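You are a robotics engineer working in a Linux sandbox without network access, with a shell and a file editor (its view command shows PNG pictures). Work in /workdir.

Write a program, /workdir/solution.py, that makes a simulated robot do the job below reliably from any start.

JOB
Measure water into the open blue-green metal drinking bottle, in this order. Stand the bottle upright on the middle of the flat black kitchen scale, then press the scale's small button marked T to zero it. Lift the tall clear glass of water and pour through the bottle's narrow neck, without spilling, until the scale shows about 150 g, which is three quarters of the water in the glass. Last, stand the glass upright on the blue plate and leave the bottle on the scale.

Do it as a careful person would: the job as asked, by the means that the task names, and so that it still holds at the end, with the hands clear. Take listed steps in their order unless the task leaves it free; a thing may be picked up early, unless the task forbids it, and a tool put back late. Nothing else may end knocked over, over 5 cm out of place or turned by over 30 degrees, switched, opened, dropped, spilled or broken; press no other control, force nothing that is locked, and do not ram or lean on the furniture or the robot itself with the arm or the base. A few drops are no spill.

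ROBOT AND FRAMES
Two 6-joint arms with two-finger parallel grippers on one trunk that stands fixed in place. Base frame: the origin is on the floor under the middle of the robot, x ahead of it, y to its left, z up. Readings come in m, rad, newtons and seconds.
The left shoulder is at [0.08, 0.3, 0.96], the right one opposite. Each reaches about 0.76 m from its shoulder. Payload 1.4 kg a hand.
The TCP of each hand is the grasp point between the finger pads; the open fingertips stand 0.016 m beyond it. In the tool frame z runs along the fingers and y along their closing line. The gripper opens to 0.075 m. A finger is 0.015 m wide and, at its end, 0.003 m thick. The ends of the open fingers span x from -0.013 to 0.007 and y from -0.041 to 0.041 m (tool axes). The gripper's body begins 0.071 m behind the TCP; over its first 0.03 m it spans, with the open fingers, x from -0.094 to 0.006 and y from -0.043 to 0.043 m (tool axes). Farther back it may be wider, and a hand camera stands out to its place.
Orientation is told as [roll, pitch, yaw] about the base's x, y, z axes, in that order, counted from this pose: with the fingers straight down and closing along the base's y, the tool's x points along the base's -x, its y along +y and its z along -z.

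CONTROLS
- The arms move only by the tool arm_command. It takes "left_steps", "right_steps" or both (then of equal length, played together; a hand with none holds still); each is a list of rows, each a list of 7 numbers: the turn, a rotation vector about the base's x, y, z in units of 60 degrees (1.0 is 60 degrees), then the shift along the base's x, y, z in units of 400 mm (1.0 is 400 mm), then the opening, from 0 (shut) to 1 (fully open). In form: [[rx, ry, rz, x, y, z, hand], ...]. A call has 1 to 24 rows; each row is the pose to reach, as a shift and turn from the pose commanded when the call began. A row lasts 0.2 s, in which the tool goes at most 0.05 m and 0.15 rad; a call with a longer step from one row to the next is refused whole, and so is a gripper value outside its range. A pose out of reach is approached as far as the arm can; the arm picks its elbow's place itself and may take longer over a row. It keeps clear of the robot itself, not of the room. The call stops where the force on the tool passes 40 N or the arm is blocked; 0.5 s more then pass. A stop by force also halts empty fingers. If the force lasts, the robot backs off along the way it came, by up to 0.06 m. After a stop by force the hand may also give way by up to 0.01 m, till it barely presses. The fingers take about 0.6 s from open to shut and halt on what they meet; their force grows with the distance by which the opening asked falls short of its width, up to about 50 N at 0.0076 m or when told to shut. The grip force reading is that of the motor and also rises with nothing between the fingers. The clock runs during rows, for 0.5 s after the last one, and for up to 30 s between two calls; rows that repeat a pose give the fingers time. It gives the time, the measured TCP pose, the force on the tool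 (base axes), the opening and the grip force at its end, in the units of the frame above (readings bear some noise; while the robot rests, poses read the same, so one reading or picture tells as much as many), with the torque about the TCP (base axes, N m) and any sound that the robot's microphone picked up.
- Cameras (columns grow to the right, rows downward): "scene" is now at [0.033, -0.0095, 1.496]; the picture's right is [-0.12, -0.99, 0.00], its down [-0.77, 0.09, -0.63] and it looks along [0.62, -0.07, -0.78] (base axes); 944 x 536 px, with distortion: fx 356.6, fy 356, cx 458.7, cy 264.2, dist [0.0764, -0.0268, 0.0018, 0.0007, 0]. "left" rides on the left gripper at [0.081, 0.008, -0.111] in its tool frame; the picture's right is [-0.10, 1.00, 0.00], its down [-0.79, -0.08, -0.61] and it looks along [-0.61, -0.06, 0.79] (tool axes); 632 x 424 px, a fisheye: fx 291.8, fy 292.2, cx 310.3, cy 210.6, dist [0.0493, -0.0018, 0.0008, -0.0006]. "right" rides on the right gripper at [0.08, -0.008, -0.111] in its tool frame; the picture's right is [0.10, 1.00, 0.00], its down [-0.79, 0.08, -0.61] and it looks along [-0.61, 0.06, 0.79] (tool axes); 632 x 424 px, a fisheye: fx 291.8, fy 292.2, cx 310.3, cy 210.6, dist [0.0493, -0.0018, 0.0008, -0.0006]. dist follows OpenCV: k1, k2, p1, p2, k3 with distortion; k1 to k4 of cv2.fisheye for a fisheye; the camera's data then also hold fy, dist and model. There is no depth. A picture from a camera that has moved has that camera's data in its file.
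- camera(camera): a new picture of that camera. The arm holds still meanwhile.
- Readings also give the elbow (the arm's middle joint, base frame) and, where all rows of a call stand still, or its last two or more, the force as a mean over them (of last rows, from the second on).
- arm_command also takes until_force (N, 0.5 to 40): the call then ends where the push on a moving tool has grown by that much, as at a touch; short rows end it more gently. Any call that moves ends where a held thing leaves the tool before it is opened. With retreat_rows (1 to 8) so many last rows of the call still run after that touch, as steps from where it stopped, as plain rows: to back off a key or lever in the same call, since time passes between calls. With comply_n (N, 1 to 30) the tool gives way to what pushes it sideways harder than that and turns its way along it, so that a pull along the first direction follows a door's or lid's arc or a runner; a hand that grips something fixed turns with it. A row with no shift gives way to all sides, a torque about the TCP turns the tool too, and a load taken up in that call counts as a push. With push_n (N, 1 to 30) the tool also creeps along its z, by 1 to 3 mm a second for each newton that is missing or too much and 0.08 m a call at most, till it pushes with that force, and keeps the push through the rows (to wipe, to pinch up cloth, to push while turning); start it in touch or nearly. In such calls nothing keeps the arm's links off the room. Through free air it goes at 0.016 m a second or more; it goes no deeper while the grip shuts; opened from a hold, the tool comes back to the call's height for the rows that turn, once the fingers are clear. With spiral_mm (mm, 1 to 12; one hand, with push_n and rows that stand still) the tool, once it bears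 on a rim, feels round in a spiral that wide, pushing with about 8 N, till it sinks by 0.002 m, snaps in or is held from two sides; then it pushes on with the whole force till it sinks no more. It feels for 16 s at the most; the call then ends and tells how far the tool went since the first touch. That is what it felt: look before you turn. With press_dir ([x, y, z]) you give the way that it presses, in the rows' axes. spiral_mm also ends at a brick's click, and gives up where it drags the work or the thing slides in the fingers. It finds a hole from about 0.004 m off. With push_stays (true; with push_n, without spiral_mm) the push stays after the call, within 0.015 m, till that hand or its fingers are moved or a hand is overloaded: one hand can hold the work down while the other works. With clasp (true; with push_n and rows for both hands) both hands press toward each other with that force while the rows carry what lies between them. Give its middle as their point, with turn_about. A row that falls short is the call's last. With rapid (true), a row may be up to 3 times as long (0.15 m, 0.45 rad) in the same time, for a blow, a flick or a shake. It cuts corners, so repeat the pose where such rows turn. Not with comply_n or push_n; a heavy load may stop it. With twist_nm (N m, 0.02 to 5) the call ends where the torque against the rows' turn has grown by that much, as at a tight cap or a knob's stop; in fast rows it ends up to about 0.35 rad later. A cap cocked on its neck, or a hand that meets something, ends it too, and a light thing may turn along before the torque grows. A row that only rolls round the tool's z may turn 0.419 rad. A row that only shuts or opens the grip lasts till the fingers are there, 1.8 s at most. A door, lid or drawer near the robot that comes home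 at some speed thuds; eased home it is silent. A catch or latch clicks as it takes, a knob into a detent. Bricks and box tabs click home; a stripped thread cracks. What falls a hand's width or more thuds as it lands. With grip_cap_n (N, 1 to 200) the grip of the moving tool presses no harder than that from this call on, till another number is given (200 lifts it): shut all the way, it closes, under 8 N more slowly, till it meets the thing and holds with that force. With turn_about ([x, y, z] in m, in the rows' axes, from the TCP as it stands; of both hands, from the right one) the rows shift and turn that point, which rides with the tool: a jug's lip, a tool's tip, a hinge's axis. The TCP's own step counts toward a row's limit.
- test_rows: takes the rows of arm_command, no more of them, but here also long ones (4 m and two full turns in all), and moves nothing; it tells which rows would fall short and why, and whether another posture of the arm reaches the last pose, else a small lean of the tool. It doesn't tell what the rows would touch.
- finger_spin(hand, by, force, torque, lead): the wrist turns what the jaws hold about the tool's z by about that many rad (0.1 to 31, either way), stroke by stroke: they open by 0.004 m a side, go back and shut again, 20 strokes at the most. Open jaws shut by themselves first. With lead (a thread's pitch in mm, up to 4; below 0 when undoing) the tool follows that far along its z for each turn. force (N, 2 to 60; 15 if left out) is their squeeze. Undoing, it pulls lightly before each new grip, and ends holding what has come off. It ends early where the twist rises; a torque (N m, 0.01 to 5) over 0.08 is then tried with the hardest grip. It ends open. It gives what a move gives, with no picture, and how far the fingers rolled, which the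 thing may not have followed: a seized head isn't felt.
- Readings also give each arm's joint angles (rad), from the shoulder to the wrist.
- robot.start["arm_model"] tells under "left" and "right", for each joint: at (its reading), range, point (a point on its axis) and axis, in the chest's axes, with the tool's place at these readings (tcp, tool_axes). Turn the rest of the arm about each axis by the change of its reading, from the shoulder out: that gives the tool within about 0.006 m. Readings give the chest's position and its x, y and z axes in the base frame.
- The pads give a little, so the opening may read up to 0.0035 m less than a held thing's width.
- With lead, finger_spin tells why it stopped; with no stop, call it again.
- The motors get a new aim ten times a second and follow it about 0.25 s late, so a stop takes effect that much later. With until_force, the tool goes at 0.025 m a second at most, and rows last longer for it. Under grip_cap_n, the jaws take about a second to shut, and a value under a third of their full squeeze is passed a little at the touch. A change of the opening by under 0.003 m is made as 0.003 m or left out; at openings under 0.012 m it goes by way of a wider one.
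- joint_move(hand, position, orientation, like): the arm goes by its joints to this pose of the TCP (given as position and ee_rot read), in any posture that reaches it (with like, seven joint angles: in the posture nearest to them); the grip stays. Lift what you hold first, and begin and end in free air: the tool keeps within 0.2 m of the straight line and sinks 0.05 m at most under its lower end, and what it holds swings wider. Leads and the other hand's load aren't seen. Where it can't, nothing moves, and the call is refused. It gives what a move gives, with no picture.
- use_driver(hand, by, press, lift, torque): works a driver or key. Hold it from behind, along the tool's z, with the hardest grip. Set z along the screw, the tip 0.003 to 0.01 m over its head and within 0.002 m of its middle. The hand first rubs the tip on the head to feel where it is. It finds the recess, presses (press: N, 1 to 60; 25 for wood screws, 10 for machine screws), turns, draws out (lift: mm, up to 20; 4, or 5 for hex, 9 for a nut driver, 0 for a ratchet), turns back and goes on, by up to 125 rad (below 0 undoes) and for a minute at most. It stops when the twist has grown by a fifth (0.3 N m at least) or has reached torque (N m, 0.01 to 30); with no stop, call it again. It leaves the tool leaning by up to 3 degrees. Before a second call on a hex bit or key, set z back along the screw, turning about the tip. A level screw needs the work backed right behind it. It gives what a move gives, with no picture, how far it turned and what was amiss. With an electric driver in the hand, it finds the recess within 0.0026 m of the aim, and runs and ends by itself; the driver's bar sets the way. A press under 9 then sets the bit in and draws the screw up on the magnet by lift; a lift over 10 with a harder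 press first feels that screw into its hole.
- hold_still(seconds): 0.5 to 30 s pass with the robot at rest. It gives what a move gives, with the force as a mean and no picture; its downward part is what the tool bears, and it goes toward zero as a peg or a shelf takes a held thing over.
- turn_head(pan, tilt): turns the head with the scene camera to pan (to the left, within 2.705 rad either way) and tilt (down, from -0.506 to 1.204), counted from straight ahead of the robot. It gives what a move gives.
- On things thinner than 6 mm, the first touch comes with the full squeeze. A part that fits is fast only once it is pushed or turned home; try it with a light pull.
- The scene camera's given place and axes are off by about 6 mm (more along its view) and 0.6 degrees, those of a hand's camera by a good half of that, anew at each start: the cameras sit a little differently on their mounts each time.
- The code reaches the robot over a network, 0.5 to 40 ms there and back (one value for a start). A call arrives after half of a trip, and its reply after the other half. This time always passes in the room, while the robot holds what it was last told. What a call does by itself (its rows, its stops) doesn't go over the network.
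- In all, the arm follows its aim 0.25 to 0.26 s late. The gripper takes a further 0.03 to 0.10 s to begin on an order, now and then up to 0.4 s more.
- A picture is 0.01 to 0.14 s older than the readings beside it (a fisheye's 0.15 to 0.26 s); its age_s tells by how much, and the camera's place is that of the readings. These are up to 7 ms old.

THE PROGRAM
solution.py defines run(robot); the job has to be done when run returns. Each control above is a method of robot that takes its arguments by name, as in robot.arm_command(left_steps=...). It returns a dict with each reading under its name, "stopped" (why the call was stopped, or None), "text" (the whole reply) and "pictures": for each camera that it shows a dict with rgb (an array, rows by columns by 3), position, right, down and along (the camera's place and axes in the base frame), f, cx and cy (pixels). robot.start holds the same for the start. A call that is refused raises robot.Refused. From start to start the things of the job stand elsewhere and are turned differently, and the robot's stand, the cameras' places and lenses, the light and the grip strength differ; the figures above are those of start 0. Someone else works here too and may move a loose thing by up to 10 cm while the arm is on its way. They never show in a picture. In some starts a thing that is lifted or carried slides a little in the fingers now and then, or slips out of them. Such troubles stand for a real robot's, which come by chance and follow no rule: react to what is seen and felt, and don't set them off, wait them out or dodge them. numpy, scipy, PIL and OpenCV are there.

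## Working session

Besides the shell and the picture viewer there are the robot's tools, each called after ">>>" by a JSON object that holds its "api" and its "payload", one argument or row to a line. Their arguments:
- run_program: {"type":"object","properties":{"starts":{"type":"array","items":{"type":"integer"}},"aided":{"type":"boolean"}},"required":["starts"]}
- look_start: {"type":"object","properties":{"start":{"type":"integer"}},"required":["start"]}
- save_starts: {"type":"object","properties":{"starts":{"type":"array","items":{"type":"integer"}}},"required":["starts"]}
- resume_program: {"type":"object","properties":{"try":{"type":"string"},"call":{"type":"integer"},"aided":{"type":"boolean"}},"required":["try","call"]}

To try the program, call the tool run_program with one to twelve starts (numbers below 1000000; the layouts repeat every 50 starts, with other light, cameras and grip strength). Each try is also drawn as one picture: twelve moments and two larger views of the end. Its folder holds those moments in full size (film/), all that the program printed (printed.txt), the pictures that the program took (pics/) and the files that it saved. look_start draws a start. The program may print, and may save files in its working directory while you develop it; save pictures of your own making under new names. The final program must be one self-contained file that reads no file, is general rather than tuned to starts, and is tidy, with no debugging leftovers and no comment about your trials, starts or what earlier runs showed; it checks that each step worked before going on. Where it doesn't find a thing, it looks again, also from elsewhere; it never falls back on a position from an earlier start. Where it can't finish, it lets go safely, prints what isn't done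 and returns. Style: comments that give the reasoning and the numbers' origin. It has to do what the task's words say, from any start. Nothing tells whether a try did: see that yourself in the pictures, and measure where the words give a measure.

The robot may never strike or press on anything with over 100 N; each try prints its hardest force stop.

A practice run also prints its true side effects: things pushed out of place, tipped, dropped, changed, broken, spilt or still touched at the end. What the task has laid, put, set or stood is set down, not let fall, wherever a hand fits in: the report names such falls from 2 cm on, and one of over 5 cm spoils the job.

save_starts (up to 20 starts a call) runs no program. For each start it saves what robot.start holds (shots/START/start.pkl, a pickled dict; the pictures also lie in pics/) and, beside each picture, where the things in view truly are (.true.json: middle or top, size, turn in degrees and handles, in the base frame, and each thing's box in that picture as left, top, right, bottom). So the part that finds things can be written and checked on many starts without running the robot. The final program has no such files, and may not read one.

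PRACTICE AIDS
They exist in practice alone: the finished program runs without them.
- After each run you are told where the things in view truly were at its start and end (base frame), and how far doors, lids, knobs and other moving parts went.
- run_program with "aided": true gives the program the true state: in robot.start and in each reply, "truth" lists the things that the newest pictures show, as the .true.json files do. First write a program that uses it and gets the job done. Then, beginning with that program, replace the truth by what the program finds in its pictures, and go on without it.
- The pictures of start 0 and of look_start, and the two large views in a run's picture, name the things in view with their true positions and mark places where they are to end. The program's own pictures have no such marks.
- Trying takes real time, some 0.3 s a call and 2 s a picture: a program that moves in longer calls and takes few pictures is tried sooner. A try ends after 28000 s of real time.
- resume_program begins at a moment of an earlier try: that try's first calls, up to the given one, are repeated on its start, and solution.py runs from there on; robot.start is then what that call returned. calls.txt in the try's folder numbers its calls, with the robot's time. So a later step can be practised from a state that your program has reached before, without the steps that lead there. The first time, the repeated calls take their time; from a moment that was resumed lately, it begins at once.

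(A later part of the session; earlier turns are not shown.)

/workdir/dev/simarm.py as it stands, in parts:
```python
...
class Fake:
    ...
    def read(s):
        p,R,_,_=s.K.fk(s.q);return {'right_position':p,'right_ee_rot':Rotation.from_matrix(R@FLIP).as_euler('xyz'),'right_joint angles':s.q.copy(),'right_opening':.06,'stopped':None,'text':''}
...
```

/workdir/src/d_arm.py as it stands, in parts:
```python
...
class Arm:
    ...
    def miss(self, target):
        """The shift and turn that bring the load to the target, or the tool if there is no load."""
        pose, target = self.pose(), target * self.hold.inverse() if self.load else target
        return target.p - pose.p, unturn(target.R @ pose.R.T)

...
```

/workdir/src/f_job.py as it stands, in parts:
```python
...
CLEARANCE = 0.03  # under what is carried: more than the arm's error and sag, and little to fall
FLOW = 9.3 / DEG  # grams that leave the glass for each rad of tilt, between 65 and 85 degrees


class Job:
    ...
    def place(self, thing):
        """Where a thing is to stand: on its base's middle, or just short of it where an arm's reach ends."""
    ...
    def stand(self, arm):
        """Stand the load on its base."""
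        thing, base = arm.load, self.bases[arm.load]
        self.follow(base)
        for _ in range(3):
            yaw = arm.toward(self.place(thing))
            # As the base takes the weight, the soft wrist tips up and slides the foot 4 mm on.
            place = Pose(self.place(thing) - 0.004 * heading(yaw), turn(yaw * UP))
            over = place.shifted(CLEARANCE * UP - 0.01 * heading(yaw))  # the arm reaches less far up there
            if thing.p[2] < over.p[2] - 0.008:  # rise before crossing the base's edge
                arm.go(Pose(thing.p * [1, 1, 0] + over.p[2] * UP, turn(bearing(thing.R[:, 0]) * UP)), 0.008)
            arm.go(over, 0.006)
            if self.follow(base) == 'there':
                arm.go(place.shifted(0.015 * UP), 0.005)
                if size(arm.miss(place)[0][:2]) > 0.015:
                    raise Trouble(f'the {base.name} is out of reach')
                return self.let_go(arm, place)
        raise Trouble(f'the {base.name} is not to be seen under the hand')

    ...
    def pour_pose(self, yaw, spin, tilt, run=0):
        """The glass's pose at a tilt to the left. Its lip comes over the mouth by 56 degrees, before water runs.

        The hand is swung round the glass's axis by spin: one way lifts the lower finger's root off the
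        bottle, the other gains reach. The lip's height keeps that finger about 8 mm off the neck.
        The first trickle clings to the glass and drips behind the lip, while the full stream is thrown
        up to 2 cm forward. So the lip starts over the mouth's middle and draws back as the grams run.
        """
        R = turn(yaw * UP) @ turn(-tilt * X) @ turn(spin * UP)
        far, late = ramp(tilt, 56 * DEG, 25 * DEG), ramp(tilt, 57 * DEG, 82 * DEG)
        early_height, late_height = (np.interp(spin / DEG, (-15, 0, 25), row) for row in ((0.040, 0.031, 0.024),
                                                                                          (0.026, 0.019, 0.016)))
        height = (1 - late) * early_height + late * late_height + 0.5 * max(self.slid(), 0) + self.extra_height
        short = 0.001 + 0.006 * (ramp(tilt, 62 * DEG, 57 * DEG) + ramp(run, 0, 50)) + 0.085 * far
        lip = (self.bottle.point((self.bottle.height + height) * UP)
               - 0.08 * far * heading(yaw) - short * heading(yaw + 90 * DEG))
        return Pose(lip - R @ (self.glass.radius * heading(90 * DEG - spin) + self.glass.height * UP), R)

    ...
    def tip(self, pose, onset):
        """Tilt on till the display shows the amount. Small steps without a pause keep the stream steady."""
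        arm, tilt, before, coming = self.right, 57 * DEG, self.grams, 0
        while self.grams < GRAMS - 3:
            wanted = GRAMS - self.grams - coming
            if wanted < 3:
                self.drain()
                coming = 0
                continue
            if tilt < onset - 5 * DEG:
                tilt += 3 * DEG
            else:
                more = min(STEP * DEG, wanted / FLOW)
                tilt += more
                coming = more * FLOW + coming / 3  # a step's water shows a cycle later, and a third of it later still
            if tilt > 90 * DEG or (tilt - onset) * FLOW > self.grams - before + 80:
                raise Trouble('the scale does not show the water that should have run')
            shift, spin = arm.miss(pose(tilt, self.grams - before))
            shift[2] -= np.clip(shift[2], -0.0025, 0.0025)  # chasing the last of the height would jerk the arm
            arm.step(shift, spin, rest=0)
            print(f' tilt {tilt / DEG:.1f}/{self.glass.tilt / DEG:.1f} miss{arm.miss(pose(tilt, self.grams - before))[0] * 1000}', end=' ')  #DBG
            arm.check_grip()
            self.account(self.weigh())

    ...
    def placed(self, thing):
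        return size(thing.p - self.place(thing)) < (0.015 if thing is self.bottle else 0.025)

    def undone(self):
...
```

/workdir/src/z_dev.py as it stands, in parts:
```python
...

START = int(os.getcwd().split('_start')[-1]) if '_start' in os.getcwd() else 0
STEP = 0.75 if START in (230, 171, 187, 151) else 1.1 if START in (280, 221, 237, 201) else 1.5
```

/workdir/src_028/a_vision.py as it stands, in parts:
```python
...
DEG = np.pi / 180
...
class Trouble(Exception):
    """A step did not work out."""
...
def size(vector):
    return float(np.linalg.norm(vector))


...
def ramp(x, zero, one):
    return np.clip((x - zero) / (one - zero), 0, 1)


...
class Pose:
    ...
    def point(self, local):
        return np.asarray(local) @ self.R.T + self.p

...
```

View /workdir/runs/030_start230/film.png

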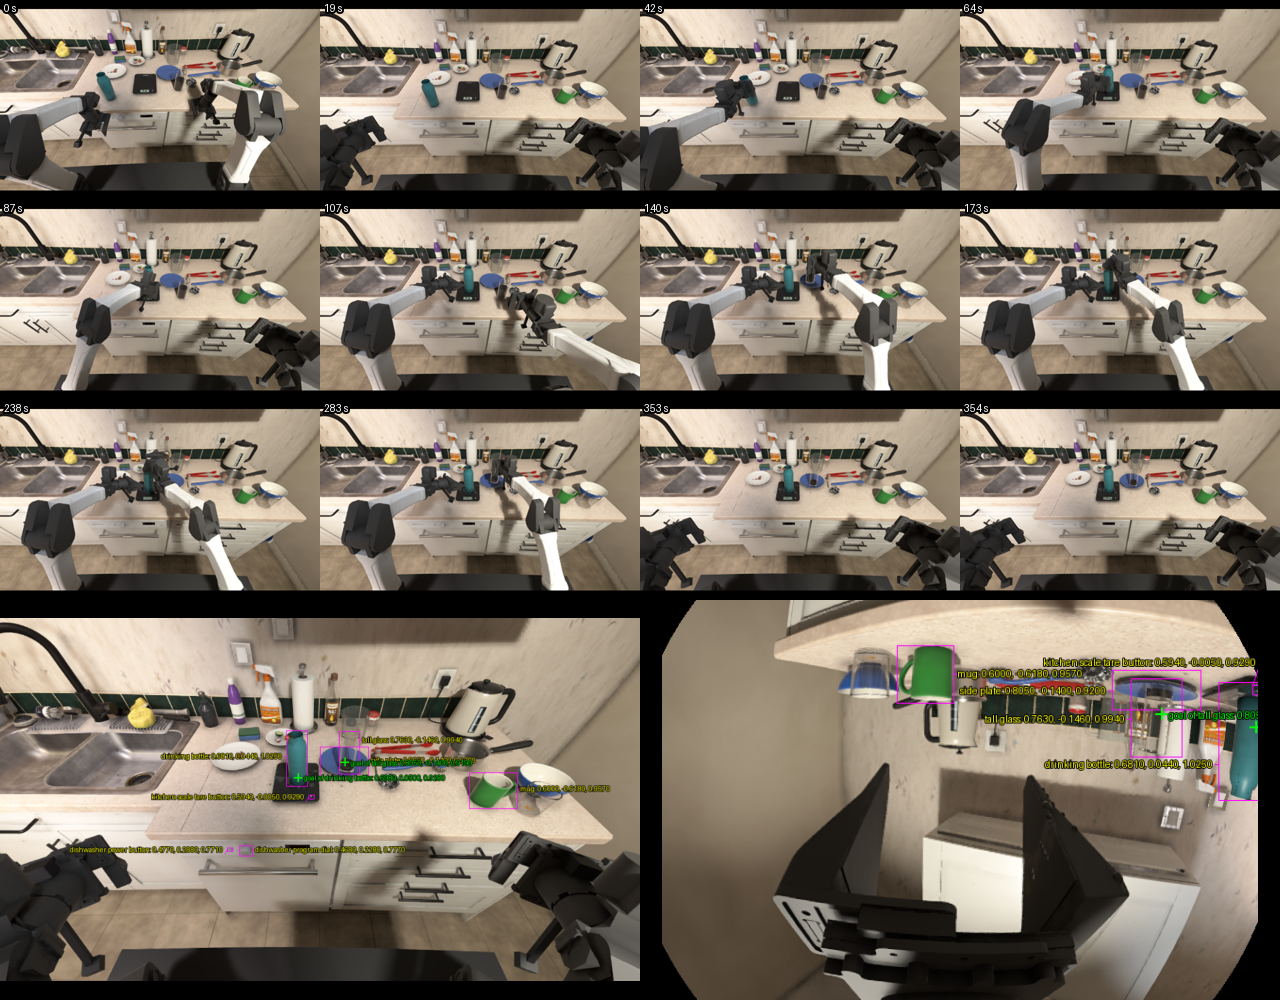

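```bash
cd /workdir && cp -r src src_030 && python3 - <<'E'
import re
p='src/f_job.py';s=open(p).read()
s=s.replace("""FLOW = 9.3 / DEG  # grams that leave the glass for each rad of tilt, between 65 and 85 degrees
""","""FLOW = 9.3 / DEG  # grams that leave the glass for each rad of tilt, between 65 and 85 degrees
TILT_STEP = 1.5 * DEG  # about 14 g a second: brisk enough for the stream to leave the lip, yet narrower than the neck
""")
s=s.replace("more = min(STEP * DEG, wanted / FLOW)","more = min(TILT_STEP, wanted / FLOW)")
s=s.replace("coming = more * FLOW + coming / 3  # a step's water shows a cycle later, and a third of it later still","coming = more * FLOW + coming / 5  # a step's water shows a cycle later, and a fifth of it later still")
s=s.replace("short = 0.001 + 0.006 * (ramp(tilt, 62 * DEG, 57 * DEG) + ramp(run, 0, 50)) + 0.085 * far","short = 0.001 + 0.006 * ramp(tilt, 62 * DEG, 57 * DEG) + 0.009 * ramp(run, 0, 70) + 0.085 * far")
s=s.replace("""                if size(arm.miss(place)[0][:2]) > 0.015:
                    raise Trouble(f'the {base.name} is out of reach')
""","""                if size(arm.miss(place)[0][:2]) > 0.025:
                    raise Trouble(f'the {base.name} is out of reach')
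""")
s=s.replace("""        return size(thing.p - self.place(thing)) < (0.015 if thing is self.bottle else 0.025)
""","""        if thing is self.bottle:
            return size(thing.p - self.place(thing)) < 0.015
        return size(thing.p - self.plate.point(self.plate.seat)) < 0.06  # then all of its foot is on the plate
""")
open(p,'w').write(s)
p='src/z_dev.py';s=open(p).read()
s=s[:s.index("START = int(os.getcwd()")]
open(p,'w').write(s)
E
python3 build.py; cat src/a_vision.py
```

```text
1300 lines
"""Weigh 150 g of water from a glass into a bottle.

The left hand stands the bottle on the scale, zeroes the scale and then watches the pour; the right
hand pours and stands the glass on the blue plate. The motors misread a hand's place by about a
centimetre, so every exact move is steered by fitting known outlines to the cameras' pictures.
Lengths are in m, angles in rad, and everything is in the base frame unless a comment says otherwise.
"""
import contextlib
import copy
import functools
import itertools
import time

import cv2
import numpy as np
from scipy.spatial.transform import Rotation

X, Y, UP = np.eye(3)
DEG = np.pi / 180
COUNTER = 0.91  # standard height of a kitchen worktop; touch gives the last millimetres


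class Trouble(Exception):
    """A step did not work out."""


# ---------------------------------------------------------------- geometry

def turn(vector):
    return cv2.Rodrigues(np.asarray(vector, float))[0]


def unturn(matrix):
    return Rotation.from_matrix(matrix).as_rotvec()


def size(vector):
    return float(np.linalg.norm(vector))


def unit(v):
    return v / (np.linalg.norm(v, axis=-1, keepdims=True) + 1e-12)


def ramp(x, zero, one):
    return np.clip((x - zero) / (one - zero), 0, 1)


def heading(angle):
    return np.stack([np.cos(angle), np.sin(angle), np.zeros_like(angle)], -1)


def bearing(v):
    return np.arctan2(v[..., 1], v[..., 0])


def attitude(yaw, down, roll=0.0):
    """Tool axes for fingers that point along yaw and down; unrolled, the camera hangs below."""
    return turn(yaw * UP) @ turn(down * Y) @ turn(roll * X) @ turn(90 * DEG * Y)


class Pose:
    """A place and axes, and for things of uncertain size some shape numbers."""

    def __init__(self, p=(0, 0, 0), R=np.eye(3)):
        self.p, self.R, self.shape = np.array(p, float), np.array(R, float), np.zeros(0)

    def __mul__(self, other):
        return Pose(self.point(other.p), self.R @ other.R)

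    def inverse(self):
        return Pose(-self.R.T @ self.p, self.R.T)

    def point(self, local):
        return np.asarray(local) @ self.R.T + self.p

    def shifted(self, by):
        return Pose(self.p + by, self.R)

    def become(self, other):
        self.p, self.R = other.p.copy(), other.R.copy()

    def nudged(self, move):
        return Pose(self.p + move[:3], turn(move[3:6]) @ self.R)

    def beyond(self, other):
        """The shift and turn that lead here from the other pose."""
        return np.r_[self.p - other.p, unturn(self.R @ other.R.T)]

    @property
    def tilt(self):
        return np.arccos(np.clip(self.R[2, 2], -1, 1))


# ---------------------------------------------------------------- pictures

def sample(image, uv):
    """The image's values at the pixels uv, which may have any shape."""
    flat = uv.astype(np.float32).reshape(-1, 2)
    grid = np.pad(flat, ((0, -len(flat) % 512), (0, 0))).reshape(-1, 512, 2)
    out = cv2.remap(image, grid, None, cv2.INTER_LINEAR, borderMode=cv2.BORDER_REPLICATE)
    return out.reshape((-1,) + image.shape[2:])[:len(flat)].reshape(uv.shape[:-1] + image.shape[2:])


def camera_pose(picture):
    u, _, vt = np.linalg.svd(np.array([picture['right'], picture['down'], picture['along']]).T)
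    return Pose(picture['position'], u @ vt)


class View(Pose):
    """A picture. Its pose is that of the camera's carrier; mount leads from there to the lens."""

    def __init__(self, picture, carrier=None, mount=Pose()):
        carrier = carrier or camera_pose(picture)
        super().__init__(carrier.p, carrier.R)
        self.mount = mount
        self.focal = np.array([picture['f'], picture.get('fy', picture['f'])])
        self.centre = np.array([picture['cx'], picture['cy']])
        self.dist, self.fisheye = picture['dist'], picture['model'] == 'fisheye'
        # Worktop and walls fill the brighter part of every picture: scaling them to one grey
        # takes out the light's strength and the camera's colour cast.
        rgb = picture['rgb'].astype(np.float32)
        grey = rgb.mean(2)
        low, high = np.percentile(grey, [65, 92])
        self.rgb = (rgb * 180 / np.median(rgb[(grey >= low) & (grey <= high)], 0)).astype(np.float32)
        r, g, b = np.moveaxis(cv2.GaussianBlur(self.rgb, (0, 0), 0.8), 2, 0)
        grey, total = (r + g + b) / 3, r + g + b + 40  # the 40 keeps dark grain from passing as colour
        light = 1.5 * ramp(np.log(grey + 8), np.log(20), np.log(130))  # steps in this stay the same in a shadow
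        self.maps = {'teal': ramp((np.minimum(g, b) - r) / total, 0.02, 0.07) * ramp(g / (b + 1), 0.66, 0.74),
                     'blue': ramp((b - g) / total, 0.06, 0.12) * ramp(b, 50, 80),
                     'dark': ramp(grey, 135, 55), 'light': light, 'black': -light}
        self.usable = np.ones(grey.shape, np.float32)
        cv2.rectangle(self.usable, (0, 0), grey.shape[::-1], 0, 8)
        if self.fisheye:  # its corners are black
            v, u = np.indices(grey.shape)
            self.usable[np.hypot(u - self.centre[0], v - self.centre[1]) > 318] = 0

    @property
    def lens(self):
        return self * self.mount

    def project(self, points):
        """Pixels of points, by OpenCV's two lens models."""
        x, y, z = np.moveaxis(self.lens.inverse().point(points), -1, 0)
        k = self.dist
        if self.fisheye:
            r = np.hypot(x, y) + 1e-12
            t = np.minimum(np.arctan2(r, z), 1.5)
            gain = t * np.polyval([k[3], k[2], k[1], k[0], 1], t * t) / r
            return np.stack([x * gain, y * gain], -1) * self.focal + self.centre
        x, y = x / np.maximum(z, 1e-3), y / np.maximum(z, 1e-3)
        r2 = np.minimum(x * x + y * y, 3)
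        gain = np.polyval([k[4], k[1], k[0], 1], r2)
        return np.stack([x * gain + 2 * k[2] * x * y + k[3] * (r2 + 2 * x * x),
                         y * gain + 2 * k[3] * x * y + k[2] * (r2 + 2 * y * y)], -1) * self.focal + self.centre

    def trace(self, thing):
        """Each visible part of a thing's outline: number, colour, point numbers, points, pixels, normals."""
        eye = thing.inverse().point(self.lens.p)
        for part, (colour, (points, tangents, outward, shown)) in enumerate(thing.outline(eye)):
            points = thing.point(points)
            uv = self.project(points)
            along, out = (self.project(points + 1e-4 * d @ thing.R.T) - uv for d in (tangents, outward))
            normals = unit(along[:, ::-1] * [1, -1])
            normals *= np.where((out * normals).sum(1) < 0, -1, 1)[:, None]
            keep = np.flatnonzero(shown & (sample(self.usable, uv) > 0.9))
            if len(keep):
                yield part, colour, keep, points[keep], uv[keep], normals[keep]

    def edges(self, colour, uv, normals, reach):
        """Offset and weight of the best edge within reach pixels along each normal."""
        line = uv[:, None] + normals[:, None] * np.arange(-reach - 3, reach + 4)[:, None]
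        across = normals[:, None, ::-1] * [-1, 1]
        rgb = sum(sample(self.rgb, line + k * across) for k in (-1, 0, 1)) / 3
        if colour == 'line':  # a thin line that is darker than both its sides
            g = np.log(rgb.mean(-1) + 20)
            sharp = np.maximum(0, (g[:, :-4] + g[:, 4:]) / 2 - g[:, 2:-2])
            score = ramp(np.minimum(g[:, :-4], g[:, 4:]) - g[:, 2:-2], 0.02, 0.25)[:, 1:-1] + 0.1 * sharp[:, 1:-1]
        else:  # a sharp step with the colour inside and not outside
            sharp = np.linalg.norm(rgb[:, 3:-1] - rgb[:, 1:-3], axis=-1)
            m = sample(self.maps[colour], line)
            step = 0.75 * (m[:, :-6] + m[:, 1:-5] - m[:, 5:-1] - m[:, 6:])
            score = np.clip(step, 0, 1) * 1.3 * sharp[:, 1:-1] / (sharp[:, 1:-1] + 25)
        score = score * ((sharp[:, 1:-1] >= sharp[:, :-2]) & (sharp[:, 1:-1] >= sharp[:, 2:]))
        steps = np.arange(-reach, reach + 1)
        row, best = np.arange(len(uv)), np.argmax(score * (1 - 0.4 * (steps / reach) ** 2), 1)
        a, b, c = (sharp[row, best + k] for k in range(3))
        offset = steps[best] + np.clip(0.5 * (c - a) / np.maximum(2 * b - a - c, 1e-6), -0.5, 0.5)
        weight = np.minimum(score[row, best], 1) * (sample(self.usable, uv + normals * offset[:, None]) > 0.9)
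        return offset, np.where(weight > 0.15, weight, 0)

    def contrast(self, colour, inside, outside):
        """How well pairs of pixels straddle a border of this colour, from 0 to 1."""
        step = sample(self.maps[colour], inside) - sample(self.maps[colour], outside)
        return np.clip(step, 0, 1) * sample(self.usable, inside) * sample(self.usable, outside)

    def aim(self, things, span):
        """Turn the view about its lens, by up to span pixels, till the outlines meet most borders."""
        shifts = grid(span, span, 2)[:, :2]
        score = np.zeros(len(shifts))
        for thing in things:
            for _, colour, _, _, uv, normals in self.trace(thing):
                if colour in self.maps:
                    at = uv + shifts[:, None]
                    score += self.contrast(colour, at - 4 * normals, at + 4 * normals).sum(1)
        du, dv = shifts[np.argmax(score * (1 - 0.15 * (shifts ** 2).sum(1) / span ** 2))] / self.focal
        self.become(self.lens * Pose(R=turn([dv, -du, 0])) * self.mount.inverse())

    def hide(self, points):
        """Leave out what lies behind the convex body with these corners."""
        hull = cv2.convexHull(np.round(self.project(points)).astype(np.int32))
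        cv2.fillConvexPoly(self.usable, hull, 0)


def grid(half_x, half_y, step):
    x, y = np.meshgrid(*(np.arange(-half, half + step / 2, step) for half in (half_x, half_y)))
    return np.stack([x.ravel(), y.ravel(), np.zeros(x.size)], -1)


def fit(pairs, slack, reaches=(10, 7, 5, 4, 3, 2, 2)):
    """Move views and things till the outlines of the (view, thing) pairs lie on the pictures' edges.

    slack gives, for each that may move, how unsure its place, turn and shape are. This is a robust
    Gauss-Newton fit that looks for edges within fewer and fewer pixels. It returns for each pair the
    share of the outline that was found.
    """
    sigma = np.concatenate(list(slack.values()))
    first = dict(zip(slack, np.cumsum([0] + [len(s) for s in slack.values()])))
    moved = np.zeros(len(sigma))
    for reach in reaches:
        rows = []
        for number, (view, thing) in enumerate(pairs):
            for part, colour, keep, points, uv, normals in view.trace(thing):
                slope = np.stack([((view.project(points + 1e-5 * e) - uv) * normals).sum(1) / 1e-5
                                  for e in (X, Y, UP)], 1)
                jacobian = np.zeros((len(points), len(sigma)))
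                for body, sign in ((view, -1), (thing, 1)):
                    if body in slack:
                        jacobian[:, first[body]:first[body] + 6] = sign * np.c_[slope, np.cross(points - body.p, slope)]
                for k in range(len(slack.get(thing, ())) - 6):
                    thing.shape[k] += 1e-6
                    changed = thing.outline(thing.inverse().point(view.lens.p))[part][1][0][keep]
                    thing.shape[k] -= 1e-6
                    jacobian[:, first[thing] + 6 + k] = ((thing.point(changed) - points) * slope).sum(1) / 1e-6
                rows.append((jacobian * sigma, *view.edges(colour, uv, normals, reach), np.full(len(uv), number)))
        if not rows:
            return [0.0] * len(pairs)
        jacobian, offset, weight, owner = map(np.concatenate, zip(*rows))
        step = np.zeros(len(sigma))
        for width in (1, 0.5, 0.3, 0.2):  # edges that the rest disagrees with count less and less
            w = weight / (1 + ((offset - jacobian @ step) / max(0.6, width * reach)) ** 2) ** 2
            step = np.linalg.solve(jacobian.T @ (jacobian * w[:, None]) + np.eye(len(sigma)),
                                   jacobian.T @ (w * offset) - moved)
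        moved += step
        for body, s in slack.items():
            change = np.pad((step * sigma)[first[body]:first[body] + len(s)], (0, 6 + len(body.shape) - len(s)))
            body.become(body.nudged(change))
            body.shape = body.shape + change[6:]
    found = (weight > 0) & (np.abs(offset - jacobian @ step) < 1.2)
    return [found[owner == number].sum() / max(20, (owner == number).sum()) for number in range(len(pairs))]
```

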